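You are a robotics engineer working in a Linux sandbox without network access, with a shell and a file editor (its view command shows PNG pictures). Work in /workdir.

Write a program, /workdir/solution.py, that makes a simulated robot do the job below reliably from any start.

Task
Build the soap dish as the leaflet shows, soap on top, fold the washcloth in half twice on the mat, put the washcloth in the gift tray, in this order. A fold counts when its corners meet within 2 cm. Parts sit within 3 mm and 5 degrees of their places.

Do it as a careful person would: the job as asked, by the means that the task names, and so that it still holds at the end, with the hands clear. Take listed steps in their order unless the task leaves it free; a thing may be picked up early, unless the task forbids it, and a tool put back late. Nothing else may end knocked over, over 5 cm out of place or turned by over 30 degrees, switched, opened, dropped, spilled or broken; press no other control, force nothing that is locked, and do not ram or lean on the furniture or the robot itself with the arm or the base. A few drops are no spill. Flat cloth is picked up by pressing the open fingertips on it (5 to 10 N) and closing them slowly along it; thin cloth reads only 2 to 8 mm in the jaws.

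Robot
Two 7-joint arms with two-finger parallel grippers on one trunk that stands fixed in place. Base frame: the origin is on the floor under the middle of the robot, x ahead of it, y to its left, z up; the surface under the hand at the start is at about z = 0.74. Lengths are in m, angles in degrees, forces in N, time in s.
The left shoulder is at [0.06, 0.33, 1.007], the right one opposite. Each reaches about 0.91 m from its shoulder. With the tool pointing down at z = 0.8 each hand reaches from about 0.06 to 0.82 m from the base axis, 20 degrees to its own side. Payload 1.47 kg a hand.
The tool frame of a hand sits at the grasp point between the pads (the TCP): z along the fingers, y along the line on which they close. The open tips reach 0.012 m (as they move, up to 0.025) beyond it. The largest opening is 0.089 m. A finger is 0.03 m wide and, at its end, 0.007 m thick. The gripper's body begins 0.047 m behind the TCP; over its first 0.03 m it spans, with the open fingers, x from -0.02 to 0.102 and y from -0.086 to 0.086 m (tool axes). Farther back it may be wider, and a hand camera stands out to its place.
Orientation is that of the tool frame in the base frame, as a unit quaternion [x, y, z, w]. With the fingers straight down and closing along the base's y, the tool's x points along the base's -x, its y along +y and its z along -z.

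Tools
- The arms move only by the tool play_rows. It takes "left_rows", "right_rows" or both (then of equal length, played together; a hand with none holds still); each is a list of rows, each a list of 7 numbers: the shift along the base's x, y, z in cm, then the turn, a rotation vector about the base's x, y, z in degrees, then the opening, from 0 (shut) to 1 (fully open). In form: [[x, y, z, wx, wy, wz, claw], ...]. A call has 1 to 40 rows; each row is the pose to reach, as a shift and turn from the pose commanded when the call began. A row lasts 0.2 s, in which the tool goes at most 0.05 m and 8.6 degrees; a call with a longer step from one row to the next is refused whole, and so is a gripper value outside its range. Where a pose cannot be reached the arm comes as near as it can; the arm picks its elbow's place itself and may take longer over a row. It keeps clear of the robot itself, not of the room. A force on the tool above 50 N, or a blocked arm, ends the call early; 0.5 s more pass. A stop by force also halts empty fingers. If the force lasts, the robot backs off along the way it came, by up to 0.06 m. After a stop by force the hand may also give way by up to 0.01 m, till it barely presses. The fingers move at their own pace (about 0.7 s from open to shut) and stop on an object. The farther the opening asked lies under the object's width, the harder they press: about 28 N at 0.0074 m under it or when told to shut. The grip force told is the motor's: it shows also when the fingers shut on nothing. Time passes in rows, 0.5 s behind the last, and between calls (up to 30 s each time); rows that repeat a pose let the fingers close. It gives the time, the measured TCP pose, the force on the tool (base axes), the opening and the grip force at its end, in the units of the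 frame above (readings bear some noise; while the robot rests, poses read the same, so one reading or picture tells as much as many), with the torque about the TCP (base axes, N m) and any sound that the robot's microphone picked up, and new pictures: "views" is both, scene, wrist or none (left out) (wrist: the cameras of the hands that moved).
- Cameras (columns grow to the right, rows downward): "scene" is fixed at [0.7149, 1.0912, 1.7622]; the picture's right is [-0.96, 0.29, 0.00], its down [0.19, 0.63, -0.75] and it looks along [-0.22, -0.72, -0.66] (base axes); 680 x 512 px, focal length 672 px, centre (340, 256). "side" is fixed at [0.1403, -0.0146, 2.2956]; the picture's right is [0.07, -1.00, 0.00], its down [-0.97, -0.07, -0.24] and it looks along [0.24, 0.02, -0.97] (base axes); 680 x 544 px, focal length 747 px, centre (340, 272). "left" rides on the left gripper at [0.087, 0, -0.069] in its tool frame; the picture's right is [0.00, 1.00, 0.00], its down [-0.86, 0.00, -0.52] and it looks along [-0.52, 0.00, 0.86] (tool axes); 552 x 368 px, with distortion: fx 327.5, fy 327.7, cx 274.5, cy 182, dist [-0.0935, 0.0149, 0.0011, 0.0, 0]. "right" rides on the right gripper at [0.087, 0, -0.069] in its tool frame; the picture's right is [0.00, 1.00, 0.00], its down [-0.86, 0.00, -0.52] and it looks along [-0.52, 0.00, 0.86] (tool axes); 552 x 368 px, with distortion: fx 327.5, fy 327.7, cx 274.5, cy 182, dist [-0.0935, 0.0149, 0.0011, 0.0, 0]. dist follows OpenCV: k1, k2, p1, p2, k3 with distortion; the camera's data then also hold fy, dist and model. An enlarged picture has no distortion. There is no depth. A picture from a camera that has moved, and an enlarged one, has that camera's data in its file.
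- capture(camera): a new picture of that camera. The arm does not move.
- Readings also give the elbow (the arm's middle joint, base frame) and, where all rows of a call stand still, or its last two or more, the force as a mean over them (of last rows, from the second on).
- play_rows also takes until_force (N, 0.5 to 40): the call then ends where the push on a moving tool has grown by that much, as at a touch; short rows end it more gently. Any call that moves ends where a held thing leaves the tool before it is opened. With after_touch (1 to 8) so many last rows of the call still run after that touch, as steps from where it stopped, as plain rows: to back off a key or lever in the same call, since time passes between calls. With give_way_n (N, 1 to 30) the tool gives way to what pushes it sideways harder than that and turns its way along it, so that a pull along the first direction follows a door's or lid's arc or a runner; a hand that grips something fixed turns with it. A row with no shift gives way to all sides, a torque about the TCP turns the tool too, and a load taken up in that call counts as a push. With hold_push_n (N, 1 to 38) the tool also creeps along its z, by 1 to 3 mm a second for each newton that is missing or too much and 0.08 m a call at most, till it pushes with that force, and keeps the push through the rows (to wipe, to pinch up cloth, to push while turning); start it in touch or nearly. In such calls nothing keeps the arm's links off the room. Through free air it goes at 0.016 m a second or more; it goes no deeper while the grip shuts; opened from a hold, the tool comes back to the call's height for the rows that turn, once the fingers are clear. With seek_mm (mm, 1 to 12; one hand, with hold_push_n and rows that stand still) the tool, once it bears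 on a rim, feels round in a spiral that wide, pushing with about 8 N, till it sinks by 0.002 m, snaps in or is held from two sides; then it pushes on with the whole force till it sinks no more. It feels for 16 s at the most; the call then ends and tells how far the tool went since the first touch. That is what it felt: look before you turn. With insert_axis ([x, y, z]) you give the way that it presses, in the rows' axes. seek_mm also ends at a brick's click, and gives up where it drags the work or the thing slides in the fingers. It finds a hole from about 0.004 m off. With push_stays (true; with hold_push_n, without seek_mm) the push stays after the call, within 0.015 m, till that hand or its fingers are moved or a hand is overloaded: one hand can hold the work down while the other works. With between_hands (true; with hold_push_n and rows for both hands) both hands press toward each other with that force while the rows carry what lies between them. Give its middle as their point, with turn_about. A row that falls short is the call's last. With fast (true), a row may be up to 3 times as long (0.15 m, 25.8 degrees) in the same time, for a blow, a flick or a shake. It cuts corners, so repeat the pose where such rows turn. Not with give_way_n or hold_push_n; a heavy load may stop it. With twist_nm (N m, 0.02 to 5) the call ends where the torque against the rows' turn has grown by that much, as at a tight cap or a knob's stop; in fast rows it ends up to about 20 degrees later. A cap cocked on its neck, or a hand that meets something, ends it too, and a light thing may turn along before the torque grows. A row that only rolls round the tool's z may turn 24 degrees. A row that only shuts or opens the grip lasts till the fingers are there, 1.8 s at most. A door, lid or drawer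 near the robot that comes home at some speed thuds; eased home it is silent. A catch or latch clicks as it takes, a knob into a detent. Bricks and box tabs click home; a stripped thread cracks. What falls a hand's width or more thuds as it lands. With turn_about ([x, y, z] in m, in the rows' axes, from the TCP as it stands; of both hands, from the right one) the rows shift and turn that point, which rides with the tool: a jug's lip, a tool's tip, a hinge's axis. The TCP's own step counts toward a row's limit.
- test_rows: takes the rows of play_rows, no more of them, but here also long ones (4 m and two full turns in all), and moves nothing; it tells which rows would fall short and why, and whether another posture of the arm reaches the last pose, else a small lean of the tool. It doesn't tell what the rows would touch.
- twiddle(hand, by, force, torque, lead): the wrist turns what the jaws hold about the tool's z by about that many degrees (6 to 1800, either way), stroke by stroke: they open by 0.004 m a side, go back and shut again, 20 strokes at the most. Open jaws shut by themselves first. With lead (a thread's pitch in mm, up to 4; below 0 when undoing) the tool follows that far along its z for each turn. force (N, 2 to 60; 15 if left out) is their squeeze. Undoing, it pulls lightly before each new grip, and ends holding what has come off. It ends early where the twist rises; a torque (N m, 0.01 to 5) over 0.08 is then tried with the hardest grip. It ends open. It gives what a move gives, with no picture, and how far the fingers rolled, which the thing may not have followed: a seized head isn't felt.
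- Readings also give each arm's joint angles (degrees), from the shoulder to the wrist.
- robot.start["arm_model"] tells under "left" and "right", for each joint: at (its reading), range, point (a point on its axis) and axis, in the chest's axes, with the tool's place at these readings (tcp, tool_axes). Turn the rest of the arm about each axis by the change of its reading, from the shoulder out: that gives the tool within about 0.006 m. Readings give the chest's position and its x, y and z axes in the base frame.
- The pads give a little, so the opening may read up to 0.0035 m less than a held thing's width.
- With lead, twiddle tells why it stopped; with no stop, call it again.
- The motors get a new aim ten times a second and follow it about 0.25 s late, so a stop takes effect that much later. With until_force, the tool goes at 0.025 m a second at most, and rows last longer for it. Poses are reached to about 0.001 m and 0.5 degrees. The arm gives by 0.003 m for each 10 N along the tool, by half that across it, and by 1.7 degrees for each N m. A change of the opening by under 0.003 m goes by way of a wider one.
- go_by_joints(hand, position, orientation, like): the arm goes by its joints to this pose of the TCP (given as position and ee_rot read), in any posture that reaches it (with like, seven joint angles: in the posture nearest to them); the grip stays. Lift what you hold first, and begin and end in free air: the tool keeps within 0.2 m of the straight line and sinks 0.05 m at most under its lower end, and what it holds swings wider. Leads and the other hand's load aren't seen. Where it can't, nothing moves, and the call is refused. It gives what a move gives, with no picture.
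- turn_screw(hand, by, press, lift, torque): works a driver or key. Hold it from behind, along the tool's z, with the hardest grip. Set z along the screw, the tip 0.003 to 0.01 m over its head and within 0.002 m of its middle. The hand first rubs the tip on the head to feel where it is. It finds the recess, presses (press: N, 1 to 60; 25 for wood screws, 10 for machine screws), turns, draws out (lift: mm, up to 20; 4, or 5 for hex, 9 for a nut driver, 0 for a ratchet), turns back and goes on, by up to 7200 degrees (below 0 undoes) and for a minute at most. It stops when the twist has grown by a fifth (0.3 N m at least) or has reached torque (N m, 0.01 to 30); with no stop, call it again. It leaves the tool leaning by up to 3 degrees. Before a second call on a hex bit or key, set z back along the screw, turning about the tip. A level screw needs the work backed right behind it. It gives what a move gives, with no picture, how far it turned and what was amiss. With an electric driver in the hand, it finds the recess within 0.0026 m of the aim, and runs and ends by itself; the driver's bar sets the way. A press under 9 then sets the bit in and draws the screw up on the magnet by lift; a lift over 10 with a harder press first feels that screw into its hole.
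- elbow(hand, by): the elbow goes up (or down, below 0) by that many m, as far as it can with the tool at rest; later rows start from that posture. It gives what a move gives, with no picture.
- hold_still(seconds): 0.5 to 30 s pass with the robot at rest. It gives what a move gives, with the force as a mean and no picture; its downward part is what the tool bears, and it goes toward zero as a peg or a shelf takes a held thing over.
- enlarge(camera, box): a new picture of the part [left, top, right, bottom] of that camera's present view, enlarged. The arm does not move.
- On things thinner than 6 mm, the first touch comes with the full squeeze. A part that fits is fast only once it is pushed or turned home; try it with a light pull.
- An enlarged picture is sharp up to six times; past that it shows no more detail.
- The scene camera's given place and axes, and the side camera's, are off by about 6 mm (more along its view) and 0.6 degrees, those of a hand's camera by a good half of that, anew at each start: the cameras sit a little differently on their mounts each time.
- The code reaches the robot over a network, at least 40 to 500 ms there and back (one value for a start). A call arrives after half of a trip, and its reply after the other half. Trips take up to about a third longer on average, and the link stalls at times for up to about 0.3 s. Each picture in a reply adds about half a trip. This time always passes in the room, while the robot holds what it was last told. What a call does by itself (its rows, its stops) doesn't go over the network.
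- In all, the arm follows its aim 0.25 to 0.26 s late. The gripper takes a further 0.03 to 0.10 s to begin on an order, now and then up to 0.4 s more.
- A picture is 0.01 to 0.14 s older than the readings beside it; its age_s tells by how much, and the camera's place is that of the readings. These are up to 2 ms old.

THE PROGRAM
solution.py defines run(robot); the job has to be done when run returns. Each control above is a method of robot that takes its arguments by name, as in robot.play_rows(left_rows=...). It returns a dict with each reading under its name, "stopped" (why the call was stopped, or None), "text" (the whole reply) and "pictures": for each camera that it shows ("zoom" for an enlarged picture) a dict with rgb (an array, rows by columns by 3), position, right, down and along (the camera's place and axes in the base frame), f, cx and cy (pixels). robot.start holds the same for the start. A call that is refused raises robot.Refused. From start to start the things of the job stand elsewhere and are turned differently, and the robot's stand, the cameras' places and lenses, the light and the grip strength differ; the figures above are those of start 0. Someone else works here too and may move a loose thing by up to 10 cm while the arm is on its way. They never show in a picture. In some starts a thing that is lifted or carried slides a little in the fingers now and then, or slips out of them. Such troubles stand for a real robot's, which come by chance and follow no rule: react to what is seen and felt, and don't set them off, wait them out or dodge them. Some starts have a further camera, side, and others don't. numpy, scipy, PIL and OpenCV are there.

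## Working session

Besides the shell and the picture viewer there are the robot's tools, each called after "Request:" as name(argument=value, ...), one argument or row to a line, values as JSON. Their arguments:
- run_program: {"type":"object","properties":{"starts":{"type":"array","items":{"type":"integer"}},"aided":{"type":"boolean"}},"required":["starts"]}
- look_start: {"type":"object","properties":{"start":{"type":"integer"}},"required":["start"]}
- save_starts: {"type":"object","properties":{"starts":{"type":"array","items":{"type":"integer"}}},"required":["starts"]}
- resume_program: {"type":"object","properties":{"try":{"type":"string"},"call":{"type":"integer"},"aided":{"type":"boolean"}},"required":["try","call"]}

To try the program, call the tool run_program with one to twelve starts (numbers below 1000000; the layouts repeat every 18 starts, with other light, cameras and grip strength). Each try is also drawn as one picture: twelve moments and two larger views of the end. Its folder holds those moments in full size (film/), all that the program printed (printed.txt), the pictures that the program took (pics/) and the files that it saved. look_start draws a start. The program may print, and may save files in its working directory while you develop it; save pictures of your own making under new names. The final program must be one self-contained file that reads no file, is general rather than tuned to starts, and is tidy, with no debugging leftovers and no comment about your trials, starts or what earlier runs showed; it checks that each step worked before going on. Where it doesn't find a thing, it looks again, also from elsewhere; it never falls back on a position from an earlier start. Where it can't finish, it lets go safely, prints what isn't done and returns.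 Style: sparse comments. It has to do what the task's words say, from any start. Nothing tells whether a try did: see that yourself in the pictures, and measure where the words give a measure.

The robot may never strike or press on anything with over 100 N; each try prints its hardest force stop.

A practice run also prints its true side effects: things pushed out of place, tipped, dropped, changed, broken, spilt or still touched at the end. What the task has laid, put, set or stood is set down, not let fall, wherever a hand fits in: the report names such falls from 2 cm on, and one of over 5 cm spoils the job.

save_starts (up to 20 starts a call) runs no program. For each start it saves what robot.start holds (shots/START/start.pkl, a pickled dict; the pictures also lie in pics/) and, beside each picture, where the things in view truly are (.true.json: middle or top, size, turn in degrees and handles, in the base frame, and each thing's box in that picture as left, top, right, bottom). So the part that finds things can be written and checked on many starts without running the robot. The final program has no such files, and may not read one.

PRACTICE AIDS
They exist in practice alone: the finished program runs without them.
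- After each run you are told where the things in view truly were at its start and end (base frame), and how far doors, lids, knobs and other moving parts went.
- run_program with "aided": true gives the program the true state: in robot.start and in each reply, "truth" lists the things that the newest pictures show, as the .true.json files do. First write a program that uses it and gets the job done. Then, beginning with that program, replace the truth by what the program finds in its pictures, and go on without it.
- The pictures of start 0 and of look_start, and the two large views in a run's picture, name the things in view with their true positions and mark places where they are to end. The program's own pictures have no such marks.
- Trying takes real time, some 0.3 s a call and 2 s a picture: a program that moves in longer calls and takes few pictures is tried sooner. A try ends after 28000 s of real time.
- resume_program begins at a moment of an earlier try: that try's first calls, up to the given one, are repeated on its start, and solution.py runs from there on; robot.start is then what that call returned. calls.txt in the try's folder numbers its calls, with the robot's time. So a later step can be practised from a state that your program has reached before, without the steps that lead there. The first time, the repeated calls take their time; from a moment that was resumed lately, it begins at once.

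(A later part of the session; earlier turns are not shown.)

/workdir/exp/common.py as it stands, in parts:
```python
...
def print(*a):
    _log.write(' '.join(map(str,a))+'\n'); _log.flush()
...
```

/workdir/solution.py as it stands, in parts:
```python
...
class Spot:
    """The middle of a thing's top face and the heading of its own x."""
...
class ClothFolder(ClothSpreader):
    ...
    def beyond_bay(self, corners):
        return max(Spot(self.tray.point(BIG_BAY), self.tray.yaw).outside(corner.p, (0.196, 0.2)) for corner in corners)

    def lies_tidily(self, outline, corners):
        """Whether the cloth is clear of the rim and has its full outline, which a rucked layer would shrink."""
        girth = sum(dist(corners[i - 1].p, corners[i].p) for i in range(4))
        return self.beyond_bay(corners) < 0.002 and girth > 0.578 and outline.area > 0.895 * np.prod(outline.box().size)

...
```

```bash
cd /workdir; grep -n -E "#|\"\"\"" solution.py | cut -c1-200
```

```text
1:"""Builds the slatted soap dish, folds the washcloth twice on the mat and lays it in the gift tray."""
24:    """The fingers cannot get down round a thing."""
28:    """The cloth has to be spread out anew."""
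60:# ---------------------------------------------------------------- motion
63:    """How far the fingertips reach beyond the TCP at this opening."""
69:    """A TCP pose. At yaw 0 the camera is on the robot's side; lean tips the fingers that way, in degrees."""
106:    """0 to 360; the last joint's stops lie near both ends."""
111:    """Distance from shoulder to wrist; the arm is straight at 0.649."""
118:    """The pose leaned outward (or along toward) just enough to be reached, with its fingertips in place."""
158:        """The present aim and the given poses, with yaws that do not turn over the last joint's stops."""
173:        """Cuts the paths into rows; hands that move together pass their waypoints together."""
215:        """Brings the elbow back up where it has swung to one side, sooner if that is outward."""
235:        """Takes out the arm's play by small steps."""
247:# ---------------------------------------------------------------- pictures
254:    """A picture with its camera; mount is the correction (shift, turn) to the camera's stated place."""
310:    """A view drawn on a level plane; columns run along x, rows along y."""
335:    """Logs of red over green and of green over blue."""
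341:    """The chroma that this camera gives to grey."""
355:    """A pose whose camera looks down on the target, as steeply as the arm's reach allows."""
370:# ---------------------------------------------------------------- fitting known shapes
374:    """The middle of a thing's top face and the heading of its own x."""
391:        """Signed distance from a rectangle of that size."""
397:    """Rows of point and outward normal along a top face's edges; the face lies to the left of the way round."""
410:    """The shape's points that none of the boxes, each a spot and a size, hides."""
421:    """A wall in sight is darker than the top face; elsewhere any change of colour counts."""
426:    """The best place for the shape within span of the guess, among these turns and heights."""
455:    """For the shape's points in sight: the nearest edge in the picture, its normal and its weight."""
477:    """Least squares on frame_of's arguments, which start at 0; gives them and how well the edges bear them out."""
512:    """For each yaw, the map's mean under a rectangle laid round each cell."""
525:# ---------------------------------------------------------------- the things of the job
594:    """The working area: the table round the mat, short of the leaflet behind it."""
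601:    """Its x points from the dish's compartment to the big one."""
618:    """Rough places of the slats outside the tray; the cloth may hide part of one."""
640:    """The likeliest place of a slat that lies loose in the tray: a smooth, light strip with edges all round."""
663:    """Its height and which face is up, from two views."""
677:    """The soap is marbled: its tint changes in all directions, with no steps in brightness such as slats make."""
696:# ---------------------------------------------------------------- the cloth's outline
709:    """Its middle, its direction from first to last, and the points' scatter about it."""
716:    """The edge of the cloth in a view, taken to lie at height z: points a millimetre apart, anticlockwise."""
741:        """Moves the points onto the steepest change of colour."""
753:        """Spots that head outward; the score is high where two straight edges meet sharply at a right angle."""
775:        """The points from one corner on to the other."""
780:        """How far inside the outline the edge of an upper layer runs near that corner; it shows as a thin dark line."""
795:        """The smallest rectangle round it; its x lies along the shorter side."""
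800:# ---------------------------------------------------------------- getting about and looking
824:        """Whether the hand keeps clear of the leaflet behind the mat and the shelf by the table's right corner."""
838:        """Takes empty hands over everything on the table to these poses; an idle hand makes room."""
867:        """Whether the shoulder has flipped over, which brings its joints near their stops."""
885:        """Near the shoulder the hand is turned so that the arm need not fold up, which swings the elbow out."""
905:        """Finds the tray roughly, then from above its middle."""
920:        """Pictures with the tool over the spot, a quarter turn apart."""
926:        """Finds how the camera sits on its mount, from views of one known shape."""
950:        """Goes there slowly; tells whether it touched something on the way."""
962:# ---------------------------------------------------------------- the soap dish
971:    """Fingertips that deep under the spot, pitched in their own plane."""
977:    """The edges of a held box that the hand's camera sees: near top, near foot, far top."""
985:    """A box in the fingers: the middle of its top face and its axes, in the tool's frame."""
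1010:        """The likeliest of these slides in the fingers, going by the box's ends in the picture."""
1065:        """Whether a slat lies in that pocket, as far as the picture shows."""
1075:        """Looks from both ends of the dish, so that a slat that sits too high shows."""
1097:        """Finds the tray anew; the dish has gone along with it."""
1104:        """Replaces what was known of the slats and the cloth by what this view shows."""
1131:        """Poses to take a thing up and to set it down, with the same pitch of the hand and the least turning."""
1140:        """Hovers over a slat until it lies where the hand expects it; gives its place, the grasp and the view."""
1174:        """Carries the load low over the table to that pose."""
1200:        """Places for a slat on the mat, clear of other things, the handiest first."""
1209:        """The slat nearest to that place, upright or tipped on its side."""
1221:        """Presses on a slat that the fingers cannot get round, and slides it to its freer side."""
1248:        """Draws a slat out by its bare end if the cloth is in the fingers' way; gives its new place."""
1261:        """Passes a tipped slat by its ends to the other hand, which is at a right angle; gives that hand's load."""
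1288:        """Sets the slat down where the right hand can take it on to its pocket."""
1298:        """Gets the slat into the right hand, by way of the mat where need be; gives the load and its heading."""
1318:        """Lowers the slat; where it bears on the rim, rubs it round lightly. Tells whether it is home."""
1357:        """Takes a slat that lies loose in the tray back to the mat."""
1390:        """The soap on the slats, and how far it lies from its place, where 1 is too far."""
1429:        """Sets what the hand holds down in a safe place."""
1437:        """Frees the hand without dropping anything, and takes it up."""
1449:        """Does the next thing that the dish needs; tells whether it is finished."""
1487:# ---------------------------------------------------------------- taking hold of the washcloth
1495:    """The pose that puts the shut fingertips there."""
1501:    """The pose with one fingertip at inner and the other span farther out, slope degrees higher."""
1512:    """One finger holds the cloth down at some depth from its edge; the other comes along the ground and turns the edge up.
1516:    """
1557:    """One finger goes under an edge that juts out over the table by room; the other comes down on top.
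1560:    """
1619:        """Moves hands that hold the cloth."""
1639:        """Where the mat's edge would trip the outer finger, that one floats."""
1665:        """Presses both fingertips on the cloth and shuts them along it, which takes the top layer alone."""
1674:        """How to take that corner with the camera to that side: a pinch, which leaves the layers below, or a scoop."""
1694:        """Lets the corners down and opens the fingers outward over them."""
1702:        """Both hands' poses with the fingertips half to each side of the place's x axis, the cameras outside."""
1714:# ---------------------------------------------------------------- opening the washcloth out
1723:        """The y at which the open cloth lies nearest to the mat's middle, clear of the tray."""
1732:        """Draws the held cloth along that way to the goal, by these points and heights, and leaves it there."""
1744:        """Lets the held cloth hang free and trails it along the table."""
1750:        """Draws a corner out of the heap, to where both hands reach the cloth."""
1769:        """Two corners that seem to share an edge, one for each hand, and the side on which each camera rides."""
1785:        """Hangs the cloth from two corners, pulls that edge straight and draws the cloth over the table's near edge."""
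1816:        """Lays down what hangs from a hand and takes both hands up, open."""
1829:# ---------------------------------------------------------------- folding the washcloth
1837:# For no, one and two folds: the outline's height, the camera's, and the bounds of the sides along and across the first fold's way.
1854:        """Near left, near right, far right and far left, as seen toward the first fold, if the cloth has its due shape."""
1875:        # Less cant takes the upper layers back toward the crease, as is due where they reach past the bottom one.
1880:        """How to take the two layers near that corner, carry them over to the goal and leave them there."""
1904:        """The right hand's grip on all four layers beside that corner, askew where the arm would fold up too far."""
1916:        """The hand, its hold on the second fold and the shift that makes the open corner jut out over the table's edge."""
1919:        # A pull in line with the cloth's middle does not turn it.
1938:        """Where the once folded cloth is to lie, its x pointing to the fold, and to which side it is then folded."""
1961:        """Lifts the cloth by the middles of its side edges and lays the two hanging halves down together."""
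1990:        """Turns one end over onto the other; a short drag on the layer below takes up the inner layer's slack."""
2005:        # A thinner hold means that the edges have crept toward the fingertips.
2013:        """Gives a finger room to get under all four layers."""
2027:        """The way into the big compartment, along one of its diagonals; gives the poses and where the held edge then faces."""
2028:        # An edge that hung farther over the table's edge lies deeper in the jaws.
2076:        """Whether the cloth is clear of the rim and has its full outline, which a rucked layer would shrink."""
2081:        """Does the next thing that the cloth needs; tells whether it is finished."""
2118:# ---------------------------------------------------------------- the whole job
2122:        """Makes sure that the soap has stayed in its place, and sets it right if not."""
```

```bash
cd /workdir; sed -n 2024,2157p solution.py; rm -rf w/src_085; cp -r src w/src_085; cp solution.py w/final_085.py; python3 - <<'E'
import importlib.util, numpy as np
spec=importlib.util.spec_from_file_location('solution','solution.py'); import sys
m=importlib.util.module_from_spec(spec); sys.modules['solution']=m; spec.loader.exec_module(m)
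class O:
    area=0.0225
    def box(self): return m.Spot(np.zeros(3),0,size=(0.155,0.158))
j=object.__new__(m.Job); j.tray=m.Spot(np.array([0.5656,-0.3501,0.766]),135.7)
for pts in ([[499.3,-394.8],[601.9,-293.5],[491.5,-189.2],[386.7,-300.2]],[[519,-410],[625,-305],[519,-200],[414,-305]]):
    c=[m.Spot(np.r_[np.array(p)/1000,0.756],0) for p in pts]
    print(j.beyond_bay(c), j.lies_tidily(O(),c))
E
```

```text
                          in ((0.004, 0, 0.02), (0.012, 0.004, 0.035), (0.025, 0.02, 0.04), (0.03, 0.07, 0.04))], step=0.012)

    def laying(self, clamp):
        """The way into the big compartment, along one of its diagonals; gives the poses and where the held edge then faces."""
        # An edge that hung farther over the table's edge lies deeper in the jaws.
        ways, reach = [], np.interp(clamp.room, [0.012, 0.021], [0.037, 0.029])
        for out in (heading(self.tray.yaw + 90 * k) for k in range(4)):
            aside, yaw = -self.fold_side * perp(out), bearing(clamp.out) + 90 + bearing(-out) - self.fold_yaw
            end, along = self.tray.point(BIG_BAY)[:2] + reach * out + 0.056 * aside, unit(out + 0.85 * aside)
            path = [within_reach("right", tip_pose(end + along * u, z, yaw, -out * lean))
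                    for u, z, lean in ((-0.2, 0.99, 10), (-0.19, 0.935, 10), (-0.14, 0.875, 10), (-0.02, 0.778, 0), (0, 0.762, 0))]
            if all(pose and self.feasible("right", pose) and stretch("right", pose) > 0.22 for pose in path):
                turn = abs(wrist_turn("right", path[0]) - wrist_turn("right", clamp.approach[0]))
                ways.append((turn / 30 + sum(np.linalg.norm(pose.lean) for pose in path) / 5, path, out))
        if not ways:
            raise Failed("the gift tray is out of reach")
        return min(ways, key=lambda way: way[0])[1:]

    def lay_in_tray(self, corners):
        hand, corner = "right", corners[self.fold_side < 0]
        clamp = self.clamp_at(corner.p, self.fold_yaw, self.fold_side)
        if clamp.room < 0.0095:
            return self.pull_to_edge(corners)
        if clamp.stretch < 0.15:
            raise OutOfPlace("the folded washcloth lies too near the shoulder")
        self.follow_tray()
        yaw = bearing(clamp.out) + 90
        self.corner_near(self.look_from(hand, Pose(at(clamp.edge + 0.02 * heading(yaw), 0.89), yaw, width=0.085)), corner)
        path, out = self.laying(clamp)
        above, beside, below, under = clamp.approach
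        self.travel({hand: above})
        self.move(hand, beside, below, below, step=0.015)
        self.settle(hand, below, 0.001, 2)
        self.lower(hand, under, 6, 0.005)
        self.move(hand, *clamp.bite, step=0.006)
        if not 0.0084 < self.opening(hand) < 0.0135:
            self.move(hand, *clamp.bite[-3::-1], under, below, beside, step=0.012)
            raise Failed("the fingers did not take all four layers flat")
        hold, inward = clamp.edge - 0.03 * clamp.out, unit(self.cloth_at[:2] - corner.p[:2])
        self.draw({hand: [tip_pose(hold + inward * u, z, yaw, -lean * clamp.out)
                          for u, z, lean in ((0.01, 0.8, 40), (0.04, 0.86, 25), (0.07, 0.95, 10), (0.07, 0.99, 10))]}, step=0.025)
        self.fold_yaw, self.cloth_at, self.stage = bearing(-out), self.tray.point(BIG_BAY), "laid"
        self.draw({hand: path[:1] * 3}, step=0.03)
        self.draw({hand: path[1:]}, step=0.015)
        away = heading(path[-1].yaw - 90)
        self.move(hand, *[path[-1].shifted(at(away * u, up), width=width) for u, up, width
                          in ((0.006, 0, 0.02), (0.014, 0.004, 0.03), (0.03, 0.018, 0.03), (0.04, 0.07, 0.03))], step=0.012)

    def beyond_bay(self, corners):
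        return max(Spot(self.tray.point(BIG_BAY), self.tray.yaw).outside(corner.p, (0.196, 0.2)) for corner in corners)

    def lies_tidily(self, outline, corners):
        """Whether the cloth is clear of the rim and has its full outline, which a rucked layer would shrink."""
        girth = sum(dist(corners[i - 1].p, corners[i].p) for i in range(4))
        return self.beyond_bay(corners) < 0.002 and girth > 0.578 and outline.area > 0.895 * np.prod(outline.box().size)

    def cloth_step(self):
        """Does the next thing that the cloth needs; tells whether it is finished."""
        outline = self.look_at_cloth(*SHAPES[self.folds][:2])
        corners = self.corners_of(outline)
        try:
            if not corners:
                raise OutOfPlace("the washcloth does not have its due shape")
            if not self.corners_meet(outline, corners):
                raise OutOfPlace("the washcloth's corners do not meet")
            if self.folds == 0:
                self.first_fold(corners)
            elif self.folds == 1:
                self.second_fold(corners)
            elif self.beyond_bay(corners) > 0.007:
                self.lay_in_tray(corners)
            elif self.tidyings < MAX_TIDYINGS and not self.lies_tidily(outline, corners):
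                self.tidyings += 1
                raise OutOfPlace("the washcloth lies untidily in the tray")
            else:
                return True
        except OutOfPlace as why:
            self.folds = self.fold_yaw = 0
            self.open_further(outline)
        return False

    def fold_cloth(self):
        for _ in range(MAX_CLOTH_STEPS):
            try:
                if self.misses:
                    self.free_hands()
                if self.cloth_step():
                    return
                self.misses = 0
            except Failed as trouble:
                self.misses += 1
        raise Failed("the washcloth does not come out right")


# ---------------------------------------------------------------- the whole job

class Job(ClothFolder):
    def check_dish(self):
        """Makes sure that the soap has stayed in its place, and sets it right if not."""
        for _ in range(4):
            try:
                soap, error = self.soap_error()
                if soap and error < 1.55:
                    return
                self.add_soap(soap or self.locate_soap())
            except Failed as trouble:
                self.let_go("right")
                self.locate_dish()
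        raise Failed("the soap does not stay in its place")

    def stand_clear(self):
        for hand in list(self.held):
            self.let_go(hand)
        self.free_hands()
        if self.mat:
            self.travel({"right": self.parking("right")})


def run(robot):
    job = Job(robot)
    steps = [("building the soap dish", job.build_dish),
             ("folding the washcloth and laying it in the tray", job.fold_cloth),
             ("the last check of the dish", job.check_dish)]
    try:
        while steps:
            steps[0][1]()
            del steps[0]
        print("All done.")
    except Exception as trouble:
        print(f"Stopped: {trouble}. Not done: {'; '.join(name for name, _ in steps)}.")
    try:
        job.stand_clear()
    except Failed as trouble:
        print(f"The hands are not parked, as {trouble}.")
0.0034078509932957413 False
-0.022002452197575267 True
```

```bash
cd /workdir; cat build.py; python3 - <<'E'
import ast
src=open('solution.py').read(); t=ast.parse(src); L=src.splitlines()
for n in ast.walk(t):
    if isinstance(n,ast.ExceptHandler) and n.name and not any(isinstance(x,ast.Name) and x.id==n.name for b in n.body for x in ast.walk(b)):
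        print('handler',n.lineno,L[n.lineno-1].strip())
    if isinstance(n,ast.FunctionDef):
        st={x.id for x in ast.walk(n) if isinstance(x,ast.Name) and isinstance(x.ctx,ast.Store)}
        ld={x.id for x in ast.walk(n) if isinstance(x,ast.Name) and isinstance(x.ctx,ast.Load)}
        args={a.arg for a in n.args.args}-{'self'}
        if (st|args)-ld-{'_'}: print('unused',n.name,n.lineno,(st|args)-ld-{'_'})
E
sed -n 1,20p solution.py; grep -n "print(" solution.py
```

```text
import sys,glob
parts=[open(f).read().strip('\n') for f in sorted(glob.glob('/workdir/src/*.py'))]
final='--final' in sys.argv
parts+=[open(f).read().strip('\n') for f in sys.argv[1:] if f!='--final']
src='\n\n\n'.join(parts)+'\n'
if final: src=''.join(l for l in src.splitlines(True) if '# DEV' not in l)
compile(src,'solution.py','exec')
open('/workdir/solution.py','w').write(src)
print(len(src.splitlines()),'lines')
unused folding_place 1937 {'cost'}
handler 877 except Failed as why:
handler 2100 except OutOfPlace as why:
handler 1478 except Failed as trouble:
handler 2113 except Failed as trouble:
handler 2129 except Failed as trouble:
"""Builds the slatted soap dish, folds the washcloth twice on the mat and lays it in the gift tray."""
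import itertools
import math
from dataclasses import dataclass, replace

import cv2
import numpy as np
from scipy import ndimage, optimize
from scipy.spatial.transform import Rotation

HANDS = ("left", "right")
SIDE = {"left": 1, "right": -1}
SHOULDER = {"left": np.array([0.06, 0.33, 1.007]), "right": np.array([0.06, -0.33, 1.007])}
MAX_OPEN = 0.089
TOOL_DOWN = Rotation.from_quat([0, 1, 0, 0])
UP = np.array([0.0, 0.0, 1.0])


class Failed(Exception):
    pass
2151:        print("All done.")
2153:        print(f"Stopped: {trouble}. Not done: {'; '.join(name for name, _ in steps)}.")
2157:        print(f"The hands are not parked, as {trouble}.")
```

```bash
cd /workdir; python3 - <<'E'
s=open('build.py').read()
s=s.replace("compile(src,","""if final:
    import ast,re
    L=src.splitlines(True)
    for n in ast.walk(ast.parse(src)):
        if isinstance(n,ast.ExceptHandler) and n.name and not any(isinstance(x,ast.Name) and x.id==n.name for b in n.body for x in ast.walk(b)):
            L[n.lineno-1]=re.sub(r' as \\w+:',':',L[n.lineno-1])
    src=''.join(L).replace('for cost, place, side in sorted','for _, place, side in sorted')
compile(src,""")
open('build.py','w').write(s)
E
python3 build.py --final; diff solution.py w/final_085.py; python3 w/undef.py; cp solution.py w/final_085.py
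```

```text
2157 lines
877c877
<         except Failed:
---
>         except Failed as why:
1478c1478
<             except Failed:
---
>             except Failed as trouble:
1949c1949
<         for _, place, side in sorted(ways, key=lambda way: way[0]):
---
>         for cost, place, side in sorted(ways, key=lambda way: way[0]):
2100c2100
<         except OutOfPlace:
---
>         except OutOfPlace as why:
2113c2113
<             except Failed:
---
>             except Failed as trouble:
2129c2129
<             except Failed:
---
>             except Failed as trouble:
undefined {}
self attrs set()
unused [] []
```

Request:
run_program(
  starts=[400,401,402,403,404,405,406,407,408,409,410,411],
  aided=false,
)

```text
start 400: the program ran to its end; ended at 786 s after 376 calls; force stops 0; side effects: none; picture: runs/085_start400/film.png
truly, at the start (base frame, m): slat middle [0.553, 0.496, 0.748], turned 40.0 degrees; slat middle [0.441, 0.139, 0.75], turned -25.0 degrees; slat middle [0.474, 0.274, 0.748], turned 64.0 degrees; slat middle [0.612, 0.173, 0.75], turned -104.0 degrees; slat middle [0.469, 0.007, 0.75], turned 129.0 degrees; slat middle [0.464, 0.436, 0.748], turned -29.0 degrees; orange soap middle [0.52, -0.305, 0.758], turned -142.0 degrees; washcloth middle [0.608, 0.37, 0.759], its own corners [[0.618, 0.374, 0.743], [0.663, 0.256, 0.743], [0.494, 0.413, 0.743], [0.653, 0.512, 0.744]], 37% lying open; mat top [0.562, 0.01, 0.742], turned 90.0 degrees; gift tray inside top [0.52, -0.305, 0.745], turned 46.0 degrees; gift tray middle [0.566, -0.35, 0.753], turned -134.0 degrees
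truly, at the end (base frame, m): slat middle [0.685, -0.379, 0.762], turned -134.0 degrees; slat middle [0.63, -0.434, 0.762], turned -134.0 degrees; slat middle [0.649, -0.416, 0.762], turned -134.0 degrees; slat middle [0.612, -0.453, 0.762], turned 46.0 degrees; slat middle [0.594, -0.472, 0.762], turned 46.0 degrees; slat middle [0.666, -0.397, 0.762], turned 46.0 degrees; orange soap middle [0.64, -0.427, 0.783], turned -135.0 degrees; washcloth middle [0.517, -0.307, 0.757], its own corners [[0.422, -0.314, 0.77], [0.42, -0.311, 0.749], [0.413, -0.319, 0.753], [0.416, -0.321, 0.759]], 27% lying open; mat top [0.562, 0.01, 0.742], turned 90.0 degrees; gift tray inside top [0.521, -0.306, 0.745], turned 46.0 degrees; gift tray middle [0.566, -0.351, 0.753], turned -134.0 degrees; soap dish middle [0.639, -0.425, 0.752], turned -134.0 degrees; brown soap bar middle [0.18, -0.719, 1.139], turned 89.0 degrees; brown soap bar middle [0.116, -0.709, 1.139], turned 93.0 degrees
All done.

start 401: the program ran to its end; ended at 447 s after 210 calls; force stops 0; side effects: none; picture: runs/085_start401/film.png
truly, at the start (base frame, m): slat middle [0.549, 0.333, 0.748], turned -30.0 degrees; slat middle [0.603, 0.409, 0.748], turned 98.0 degrees; slat middle [0.59, 0.093, 0.75], turned 67.0 degrees; slat middle [0.697, 0.184, 0.748], turned -82.0 degrees; slat middle [0.7, 0.005, 0.75], turned -164.0 degrees; slat middle [0.589, -0.11, 0.75], turned 158.0 degrees; orange soap middle [0.666, -0.334, 0.758], turned -161.0 degrees; washcloth middle [0.805, 0.324, 0.757], its own corners [[0.824, 0.319, 0.743], [0.865, 0.21, 0.743], [0.677, 0.343, 0.743], [0.857, 0.485, 0.744]], 42% lying open; mat top [0.712, -0.04, 0.742], turned 90.0 degrees;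 gift tray inside top [0.666, -0.334, 0.745], turned 27.0 degrees
truly, at the end (base frame, m): slat middle [0.549, 0.333, 0.748], turned -30.0 degrees; slat middle [0.603, 0.409, 0.748], turned 98.0 degrees; slat middle [0.754, -0.473, 0.762], turned 28.0 degrees; slat middle [0.654, -0.215, 0.771], turned -162.0 degrees; slat middle [0.801, -0.449, 0.762], turned 27.0 degrees; slat middle [0.777, -0.462, 0.762], turned 27.0 degrees; orange soap middle [0.666, -0.334, 0.758], turned -161.0 degrees; washcloth middle [0.805, 0.324, 0.757], its own corners [[0.824, 0.319, 0.743], [0.865, 0.21, 0.743], [0.677, 0.343, 0.743], [0.857, 0.485, 0.744]], 42% lying open; mat top [0.712, -0.04, 0.742], turned 90.0 degrees; gift tray inside top [0.666, -0.334, 0.745], turned 27.0 degrees; brown soap bar middle [0.33, -0.769, 1.139], turned 89.0 degrees; brown soap bar middle [0.202, -0.773, 1.139], turned 90.0 degrees; gift tray middle [0.695, -0.391, 0.753], turned -153.0 degrees; soap dish middle [0.743, -0.479, 0.752], turned -153.0 degrees
Stopped: a slat is not where it was. Not done: building the soap dish; folding the washcloth and laying it in the tray; the last check of the dish.

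start 402: the program ran to its end; ended at 1202 s after 543 calls; force stops 0; side effects: none; picture: runs/085_start402/film.png
truly, at the start (base frame, m): slat middle [0.538, 0.344, 0.748], turned -164.0 degrees; slat middle [0.428, 0.063, 0.748], turned 175.0 degrees; slat middle [0.618, -0.005, 0.75], turned -109.0 degrees; slat middle [0.483, -0.023, 0.75], turned -170.0 degrees; slat middle [0.657, -0.093, 0.75], turned 134.0 degrees; slat middle [0.547, 0.083, 0.75], turned 105.0 degrees; orange soap middle [0.671, -0.35, 0.758], turned 64.0 degrees; washcloth middle [0.635, 0.31, 0.76], its own corners [[0.646, 0.307, 0.743], [0.68, 0.198, 0.746], [0.568, 0.382, 0.743], [0.721, 0.432, 0.744]], 37% lying open; mat top [0.612, -0.09, 0.742], turned 90.0 degrees; gift tray inside top [0.671, -0.35, 0.745], turned -108.0 degrees; soap dish middle [0.514, -0.298, 0.754], turned 72.0 degrees; gift tray middle [0.61, -0.33, 0.753], turned 72.0 degrees
truly, at the end (base frame, m): slat middle [0.534, -0.242, 0.764], turned 72.0 degrees; slat middle [0.518, -0.291, 0.763], turned 72.0 degrees; slat middle [0.51, -0.316, 0.763], turned -108.0 degrees; slat middle [0.503, -0.341, 0.763], turned 72.0 degrees; slat middle [0.494, -0.366, 0.763], turned 72.0 degrees; slat middle [0.526, -0.267, 0.763], turned 72.0 degrees; orange soap middle [0.515, -0.305, 0.785], turned 72.0 degrees; washcloth middle [0.669, -0.358, 0.759], its own corners [[0.624, -0.271, 0.773], [0.619, -0.264, 0.76], [0.624, -0.265, 0.754], [0.629, -0.274, 0.749]], 25% lying open; mat top [0.612, -0.09, 0.742], turned 90.0 degrees; gift tray inside top [0.671, -0.35, 0.745], turned -108.0 degrees; soap dish middle [0.514, -0.304, 0.754], turned 72.0 degrees; gift tray middle [0.611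, -0.33, 0.753], turned 72.0 degrees
All done.

start 403: the program ran to its end; ended at 799 s after 350 calls; force stops 0; side effects: none; picture: runs/085_start403/film.png
truly, at the start (base frame, m): slat middle [0.396, 0.01, 0.75], turned -87.0 degrees; slat middle [0.424, 0.045, 0.75], turned 81.0 degrees; slat middle [0.489, 0.108, 0.748], turned 72.0 degrees; slat middle [0.452, -0.14, 0.75], turned 162.0 degrees; slat middle [0.597, -0.057, 0.75], turned -14.0 degrees; slat middle [0.508, -0.175, 0.75], turned 177.0 degrees; orange soap middle [0.475, -0.371, 0.758], turned -102.0 degrees; washcloth middle [0.593, 0.228, 0.758], its own corners [[0.607, 0.231, 0.743], [0.669, 0.124, 0.743], [0.475, 0.243, 0.743], [0.61, 0.382, 0.745]], 38% lying open; mat top [0.562, -0.14, 0.742], turned 90.0 degrees; gift tray inside top [0.475, -0.371, 0.745], turned 86.0 degrees; gift tray middle [0.539, -0.375, 0.753], turned -94.0 degrees; soap dish middle [0.64, -0.382, 0.753], turned -94.0 degrees
truly, at the end (base frame, m): slat middle [0.64, -0.372, 0.763], turned -92.0 degrees; slat middle [0.641, -0.345, 0.763], turned 88.0 degrees; slat middle [0.642, -0.32, 0.763], turned 88.0 degrees; slat middle [0.638, -0.424, 0.762], turned 88.0 degrees; slat middle [0.639, -0.398, 0.763], turned -92.0 degrees; slat middle [0.638, -0.45, 0.762], turned 88.0 degrees; orange soap middle [0.64, -0.386, 0.784], turned -92.0 degrees; washcloth middle [0.475, -0.376, 0.757], its own corners [[0.41, -0.305, 0.771], [0.412, -0.302, 0.749], [0.402, -0.304, 0.753], [0.402, -0.304, 0.762]], 26% lying open; mat top [0.562, -0.14, 0.742], turned 90.0 degrees; gift tray inside top [0.475, -0.371, 0.745], turned 86.0 degrees; gift tray middle [0.539, -0.375, 0.753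], turned -94.0 degrees; soap dish middle [0.64, -0.385, 0.753], turned -92.0 degrees
All done.

start 404: the program ran to its end; ended at 850 s after 388 calls; force stops 0; side effects: none; picture: runs/085_start404/film.png
truly, at the start (base frame, m): slat middle [0.38, 0.064, 0.75], turned 48.0 degrees; slat middle [0.432, 0.218, 0.748], turned -141.0 degrees; slat middle [0.419, -0.098, 0.75], turned 96.0 degrees; slat middle [0.402, 0.439, 0.748], turned 94.0 degrees; slat middle [0.592, 0.0, 0.75], turned -85.0 degrees; slat middle [0.395, 0.137, 0.75], turned 78.0 degrees; orange soap middle [0.542, -0.467, 0.757], turned 25.0 degrees; washcloth middle [0.58, 0.342, 0.76], its own corners [[0.583, 0.341, 0.743], [0.632, 0.234, 0.743], [0.465, 0.377, 0.743], [0.625, 0.48, 0.744]], 34% lying open; mat top [0.512, -0.04, 0.742], turned 90.0 degrees; gift tray inside top [0.542, -0.467, 0.744], turned -147.0 degrees; soap dish middle [0.452, -0.328, 0.752], turned 33.0 degrees; gift tray middle [0.507, -0.413, 0.752], turned 33.0 degrees
truly, at the end (base frame, m): slat middle [0.441, -0.339, 0.761], turned 33.0 degrees; slat middle [0.484, -0.31, 0.761], turned -147.0 degrees; slat middle [0.397, -0.367, 0.761], turned 33.0 degrees; slat middle [0.506, -0.297, 0.761], turned 33.0 degrees; slat middle [0.418, -0.353, 0.761], turned -147.0 degrees; slat middle [0.462, -0.325, 0.761], turned 33.0 degrees; orange soap middle [0.452, -0.333, 0.783], turned 33.0 degrees; washcloth middle [0.546, -0.466, 0.759], its own corners [[0.447, -0.452, 0.747], [0.453, -0.447, 0.766], [0.442, -0.457, 0.761], [0.446, -0.457, 0.755]], 25% lying open; mat top [0.512, -0.04, 0.742], turned 90.0 degrees; gift tray inside top [0.542, -0.467, 0.744], turned -147.0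 degrees; gift tray middle [0.507, -0.413, 0.752], turned 33.0 degrees; soap dish middle [0.451, -0.332, 0.752], turned 33.0 degrees; brown soap bar middle [0.13, -0.769, 1.139], turned 89.0 degrees
All done.

start 405: the program ran to its end; ended at 1216 s after 507 calls; force stops 0; side effects: none; picture: runs/085_start405/film.png
truly, at the start (base frame, m): slat middle [0.437, 0.538, 0.748], turned -152.0 degrees; slat middle [0.557, 0.126, 0.75], turned 116.0 degrees; slat middle [0.393, 0.214, 0.75], turned -122.0 degrees; slat middle [0.506, 0.336, 0.748], turned 18.0 degrees; slat middle [0.41, 0.358, 0.748], turned -165.0 degrees; slat middle [0.569, 0.007, 0.75], turned -110.0 degrees; orange soap middle [0.6, -0.339, 0.758], turned 24.0 degrees; washcloth middle [0.66, 0.376, 0.759], its own corners [[0.662, 0.377, 0.742], [0.693, 0.263, 0.743], [0.569, 0.432, 0.743], [0.734, 0.499, 0.744]], 35% lying open; mat top [0.562, 0.06, 0.742], turned 90.0 degrees; gift tray inside top [0.6, -0.339, 0.745], turned -148.0 degrees; soap dish middle [0.512, -0.199, 0.754], turned 32.0 degrees; gift tray middle [0.566, -0.285, 0.753], turned 32.0 degrees
truly, at the end (base frame, m): slat middle [0.464, -0.236, 0.762], turned -146.0 degrees; slat middle [0.55, -0.179, 0.763], turned 34.0 degrees; slat middle [0.529, -0.193, 0.763], turned -146.0 degrees; slat middle [0.507, -0.207, 0.763], turned 34.0 degrees; slat middle [0.485, -0.222, 0.762], turned -146.0 degrees; slat middle [0.571, -0.164, 0.764], turned -147.0 degrees; orange soap middle [0.518, -0.199, 0.784], turned 34.0 degrees; washcloth middle [0.602, -0.342, 0.757], its own corners [[0.497, -0.335, 0.761], [0.498, -0.335, 0.755], [0.511, -0.332, 0.747], [0.501, -0.329, 0.768]],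 26% lying open; mat top [0.562, 0.06, 0.742], turned 90.0 degrees; gift tray inside top [0.6, -0.339, 0.745], turned -148.0 degrees; gift tray middle [0.566, -0.285, 0.753], turned 32.0 degrees; soap dish middle [0.518, -0.2, 0.753], turned 34.0 degrees
All done.

start 406: the program ran to its end; ended at 600 s after 292 calls; force stops 0; side effects: none; picture: runs/085_start406/film.png
truly, at the start (base frame, m): slat middle [0.474, 0.169, 0.75], turned 157.0 degrees; slat middle [0.361, 0.42, 0.748], turned -118.0 degrees; slat middle [0.356, 0.04, 0.75], turned -129.0 degrees; slat middle [0.442, 0.315, 0.748], turned 150.0 degrees; slat middle [0.439, -0.054, 0.75], turned 153.0 degrees; slat middle [0.341, -0.027, 0.75], turned -91.0 degrees; orange soap middle [0.568, -0.337, 0.757], turned 90.0 degrees; washcloth middle [0.618, 0.362, 0.76], its own corners [[0.627, 0.359, 0.743], [0.664, 0.248, 0.743], [0.509, 0.415, 0.743], [0.665, 0.503, 0.744]], 35% lying open; mat top [0.512, 0.01, 0.742], turned 90.0 degrees; gift tray inside top [0.568, -0.337, 0.744], turned -82.0 degrees; gift tray middle [0.504, -0.346, 0.752], turned 98.0 degrees; soap dish middle [0.404, -0.359, 0.752], turned 98.0 degrees; leaflet middle [0.854, -0.035, 0.873], turned -83.0 degrees
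truly, at the end (base frame, m): slat middle [0.404, -0.358, 0.761], turned 98.0 degrees; slat middle [0.396, -0.306, 0.761], turned 98.0 degrees; slat middle [0.411, -0.409, 0.761], turned 98.0 degrees; slat middle [0.4, -0.332, 0.761], turned -82.0 degrees; slat middle [0.414, -0.435, 0.761], turned 98.0 degrees; slat middle [0.407, -0.383, 0.761], turned -82.0 degrees; orange soap middle [0.404, -0.37, 0.783], turned 98.0 degrees; washcloth middle [0.566, -0.337, 0.756], its own corners [[0.491, -0.279, 0.771], [0.481, -0.277, 0.759], [0.481, -0.275, 0.754], [0.493, -0.277, 0.747]], 26% lying open; mat top [0.512, 0.01, 0.742], turned 90.0 degrees; gift tray inside top [0.567, -0.338, 0.744], turned -82.0 degrees; soap dish middle [0.406, -0.371, 0.752], turned 98.0 degrees; gift tray middle [0.504, -0.346, 0.752], turned 98.0 degrees
All done.

start 407: the program ran to its end; ended at 994 s after 442 calls; force stops 0; side effects: none; picture: runs/085_start407/film.png
truly, at the start (base frame, m): slat middle [0.558, -0.026, 0.75], turned 67.0 degrees; slat middle [0.646, 0.043, 0.748], turned -90.0 degrees; slat middle [0.657, -0.236, 0.75], turned 24.0 degrees; slat middle [0.564, 0.109, 0.748], turned -124.0 degrees; slat middle [0.568, -0.233, 0.75], turned -88.0 degrees; slat middle [0.779, -0.146, 0.75], turned 150.0 degrees; orange soap middle [0.61, -0.465, 0.757], turned 175.0 degrees; washcloth middle [0.68, 0.247, 0.761], its own corners [[0.685, 0.243, 0.742], [0.744, 0.148, 0.744], [0.57, 0.264, 0.743], [0.711, 0.384, 0.744]], 32% lying open; mat top [0.662, -0.14, 0.742], turned 90.0 degrees; gift tray inside top [0.61, -0.465, 0.744], turned 3.0 degrees; gift tray middle [0.614, -0.529, 0.752], turned -177.0 degrees; soap dish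 middle [0.62, -0.63, 0.752], turned -177.0 degrees
truly, at the end (base frame, m): slat middle [0.613, -0.636, 0.761], turned 4.0 degrees; slat middle [0.587, -0.638, 0.761], turned -176.0 degrees; slat middle [0.691, -0.631, 0.761], turned 3.0 degrees; slat middle [0.561, -0.64, 0.761], turned -176.0 degrees; slat middle [0.665, -0.633, 0.761], turned -177.0 degrees; slat middle [0.639, -0.635, 0.761], turned -176.0 degrees; orange soap middle [0.627, -0.636, 0.783], turned -176.0 degrees; washcloth middle [0.612, -0.468, 0.756], its own corners [[0.55, -0.544, 0.767], [0.549, -0.54, 0.747], [0.552, -0.553, 0.75], [0.552, -0.55, 0.759]], 26% lying open; mat top [0.662, -0.14, 0.742], turned 90.0 degrees; gift tray inside top [0.611, -0.466, 0.744], turned 3.0 degrees; gift tray middle [0.614, -0.529, 0.752], turned -177.0 degrees; brown soap bar middle [0.28, -0.869, 1.139], turned 89.0 degrees; soap dish middle [0.626, -0.636, 0.752], turned -176.0 degrees; brown soap bar middle [0.216, -0.859, 1.139], turned 93.0 degrees; brown soap bar middle [0.152, -0.873, 1.139], turned 90.0 degrees
All done.

start 408: the program ran to its end; ended at 2910 s after 1213 calls; force stops 0; side effects: none; picture: runs/085_start408/film.png
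truly, at the start (base frame, m): slat middle [0.458, 0.237, 0.748], turned -93.0 degrees; slat middle [0.447, 0.186, 0.748], turned 74.0 degrees; slat middle [0.556, 0.331, 0.748], turned -92.0 degrees; slat middle [0.524, 0.069, 0.748], turned 115.0 degrees; slat middle [0.573, -0.027, 0.75], turned 102.0 degrees; slat middle [0.431, -0.01, 0.748], turned 139.0 degrees; orange soap middle [0.56, -0.347, 0.759], turned -40.0 degrees; washcloth middle [0.68, 0.16, 0.759], its own corners [[0.695, 0.163, 0.743], [0.751, 0.06, 0.743], [0.546, 0.182, 0.743], [0.703, 0.31, 0.744]], 39% lying open; mat top [0.612, -0.19, 0.742], turned 90.0 degrees; gift tray inside top [0.56, -0.347, 0.746], turned 148.0 degrees; gift tray middle [0.594, -0.293, 0.754], turned -32.0 degrees; soap dish middle [0.648, -0.207, 0.754], turned -32.0 degrees
truly, at the end (base frame, m): slat middle [0.623, -0.19, 0.763], turned 148.0 degrees; slat middle [0.646, -0.203, 0.763], turned -32.0 degrees; slat middle [0.602, -0.176, 0.763], turned 148.0 degrees; slat middle [0.69, -0.231, 0.763], turned 148.0 degrees; slat middle [0.712, -0.245, 0.763], turned 148.0 degrees; slat middle [0.668, -0.217, 0.763], turned 148.0 degrees; orange soap middle [0.656, -0.21, 0.785], turned -32.0 degrees; washcloth middle [0.566, -0.348, 0.758], its own corners [[0.476, -0.379, 0.772], [0.475, -0.382, 0.749], [0.474, -0.391, 0.753], [0.47, -0.392, 0.762]], 27% lying open; mat top [0.612, -0.19, 0.742], turned 90.0 degrees; gift tray inside top [0.56, -0.347, 0.746], turned 148.0 degrees
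All done.

start 409: the program ran to its end; ended at 1025 s after 462 calls; force stops 0; side effects: none; picture: runs/085_start409/film.png
truly, at the start (base frame, m): slat middle [0.374, 0.263, 0.748], turned 137.0 degrees; slat middle [0.509, -0.058, 0.75], turned -22.0 degrees; slat middle [0.449, 0.158, 0.748], turned -155.0 degrees; slat middle [0.493, 0.459, 0.748], turned -68.0 degrees; slat middle [0.344, 0.163, 0.748], turned 38.0 degrees; slat middle [0.408, -0.131, 0.75], turned -163.0 degrees; orange soap middle [0.516, -0.415, 0.757], turned 156.0 degrees; washcloth middle [0.556, 0.247, 0.76], its own corners [[0.563, 0.243, 0.743], [0.61, 0.142, 0.743], [0.457, 0.269, 0.743], [0.599, 0.388, 0.744]], 32% lying open; mat top [0.512, -0.09, 0.742], turned 90.0 degrees; gift tray inside top [0.516, -0.415, 0.744], turned -16.0 degrees; leaflet middle [0.817, -0.121, 0.873], turned -97.0 degrees; gift tray middle [0.499, -0.477, 0.752], turned 164.0 degrees; soap dish middle [0.472, -0.574, 0.752], turned 164.0 degrees
truly, at the end (base frame, m): slat middle [0.442, -0.567, 0.761], turned -14.0 degrees; slat middle [0.518, -0.586, 0.761], turned -14.0 degrees; slat middle [0.493, -0.58, 0.761], turned 166.0 degrees; slat middle [0.417, -0.561, 0.761], turned 166.0 degrees; slat middle [0.468, -0.573, 0.761], turned -14.0 degrees; slat middle [0.543, -0.593, 0.761], turned 166.0 degrees; orange soap middle [0.481, -0.577, 0.783], turned 166.0 degrees; washcloth middle [0.516, -0.402, 0.756], its own corners [[0.475, -0.318, 0.769], [0.46, -0.313, 0.759], [0.461, -0.316, 0.753], [0.466, -0.323, 0.747]], 26% lying open; mat top [0.512, -0.09, 0.742], turned 90.0 degrees; gift tray inside top [0.517, -0.415, 0.744], turned -16.0 degrees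; soap dish middle [0.48, -0.577, 0.752], turned 166.0 degrees; gift tray middle [0.5, -0.477, 0.752], turned 164.0 degrees
All done.

start 410: the program ran to its end; ended at 754 s after 320 calls; force stops 0; side effects: none; picture: runs/085_start410/film.png
truly, at the start (base frame, m): slat middle [0.428, 0.033, 0.748], turned 19.0 degrees; slat middle [0.405, 0.186, 0.748], turned 148.0 degrees; slat middle [0.596, -0.317, 0.75], turned 1.0 degrees; slat middle [0.324, -0.222, 0.75], turned -12.0 degrees; slat middle [0.46, -0.05, 0.748], turned 99.0 degrees; slat middle [0.354, -0.309, 0.75], turned -107.0 degrees; orange soap middle [0.428, -0.718, 0.757], turned -5.0 degrees; washcloth middle [0.601, 0.023, 0.759], its own corners [[0.616, 0.022, 0.743], [0.669, -0.08, 0.743], [0.486, 0.044, 0.743], [0.611, 0.181, 0.744]], 37% lying open; mat top [0.512, -0.29, 0.742], turned 90.0 degrees; gift tray inside top [0.428, -0.718, 0.744], turned -177.0 degrees; soap dish middle [0.418, -0.553, 0.752], turned 3.0 degrees; gift tray middle [0.424, -0.654, 0.752], turned 3.0 degrees
truly, at the end (base frame, m): slat middle [0.391, -0.554, 0.761], turned 3.0 degrees; slat middle [0.365, -0.555, 0.761], turned 3.0 degrees; slat middle [0.469, -0.549, 0.761], turned 3.0 degrees; slat middle [0.443, -0.551, 0.761], turned 3.0 degrees; slat middle [0.417, -0.552, 0.761], turned 3.0 degrees; slat middle [0.495, -0.548, 0.761], turned -177.0 degrees; orange soap middle [0.43, -0.553, 0.783], turned 3.0 degrees; washcloth middle [0.43, -0.708, 0.757], its own corners [[0.339, -0.654, 0.76], [0.352, -0.649, 0.772], [0.354, -0.647, 0.747], [0.352, -0.65, 0.754]], 26% lying open; mat top [0.512, -0.29, 0.742], turned 90.0 degrees; gift tray inside top [0.428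, -0.718, 0.744], turned -177.0 degrees; gift tray middle [0.425, -0.654, 0.752], turned 3.0 degrees; soap dish middle [0.43, -0.552, 0.752], turned 3.0 degrees
All done.

start 411: the program ran to its end; ended at 656 s after 303 calls; force stops 0; side effects: none; picture: runs/085_start411/film.png
truly, at the start (base frame, m): slat middle [0.51, 0.475, 0.748], turned -31.0 degrees; slat middle [0.481, 0.369, 0.748], turned -69.0 degrees; slat middle [0.71, 0.194, 0.749], turned -93.0 degrees; slat middle [0.564, 0.262, 0.748], turned -14.0 degrees; slat middle [0.606, 0.082, 0.75], turned 40.0 degrees; slat middle [0.492, 0.135, 0.75], turned -17.0 degrees; orange soap middle [0.663, -0.325, 0.757], turned 96.0 degrees; washcloth middle [0.718, 0.387, 0.76], its own corners [[0.732, 0.387, 0.743], [0.771, 0.281, 0.743], [0.592, 0.427, 0.743], [0.77, 0.528, 0.744]], 37% lying open; mat top [0.612, 0.01, 0.742], turned 90.0 degrees; gift tray inside top [0.663, -0.325, 0.744], turned -76.0 degrees; soap dish middle [0.503, -0.364, 0.752], turned 104.0 degrees; gift tray middle [0.601, -0.34, 0.752], turned 104.0 degrees
truly, at the end (base frame, m): slat middle [0.497, -0.317, 0.761], turned 102.0 degrees; slat middle [0.502, -0.343, 0.761], turned 102.0 degrees; slat middle [0.512, -0.394, 0.761], turned 101.0 degrees; slat middle [0.507, -0.368, 0.761], turned 102.0 degrees; slat middle [0.523, -0.445, 0.761], turned -78.0 degrees; slat middle [0.518, -0.419, 0.761], turned -78.0 degrees; orange soap middle [0.509, -0.381, 0.783], turned 101.0 degrees; washcloth middle [0.665, -0.327, 0.758], its own corners [[0.722, -0.239, 0.753], [0.718, -0.237, 0.759], [0.704, -0.242, 0.769], [0.715, -0.248, 0.747]], 26% lying open; mat top [0.612, 0.01, 0.742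], turned 90.0 degrees; gift tray inside top [0.664, -0.326, 0.744], turned -76.0 degrees; soap dish middle [0.51, -0.381, 0.752], turned 102.0 degrees; gift tray middle [0.602, -0.341, 0.752], turned 104.0 degrees
All done.
```

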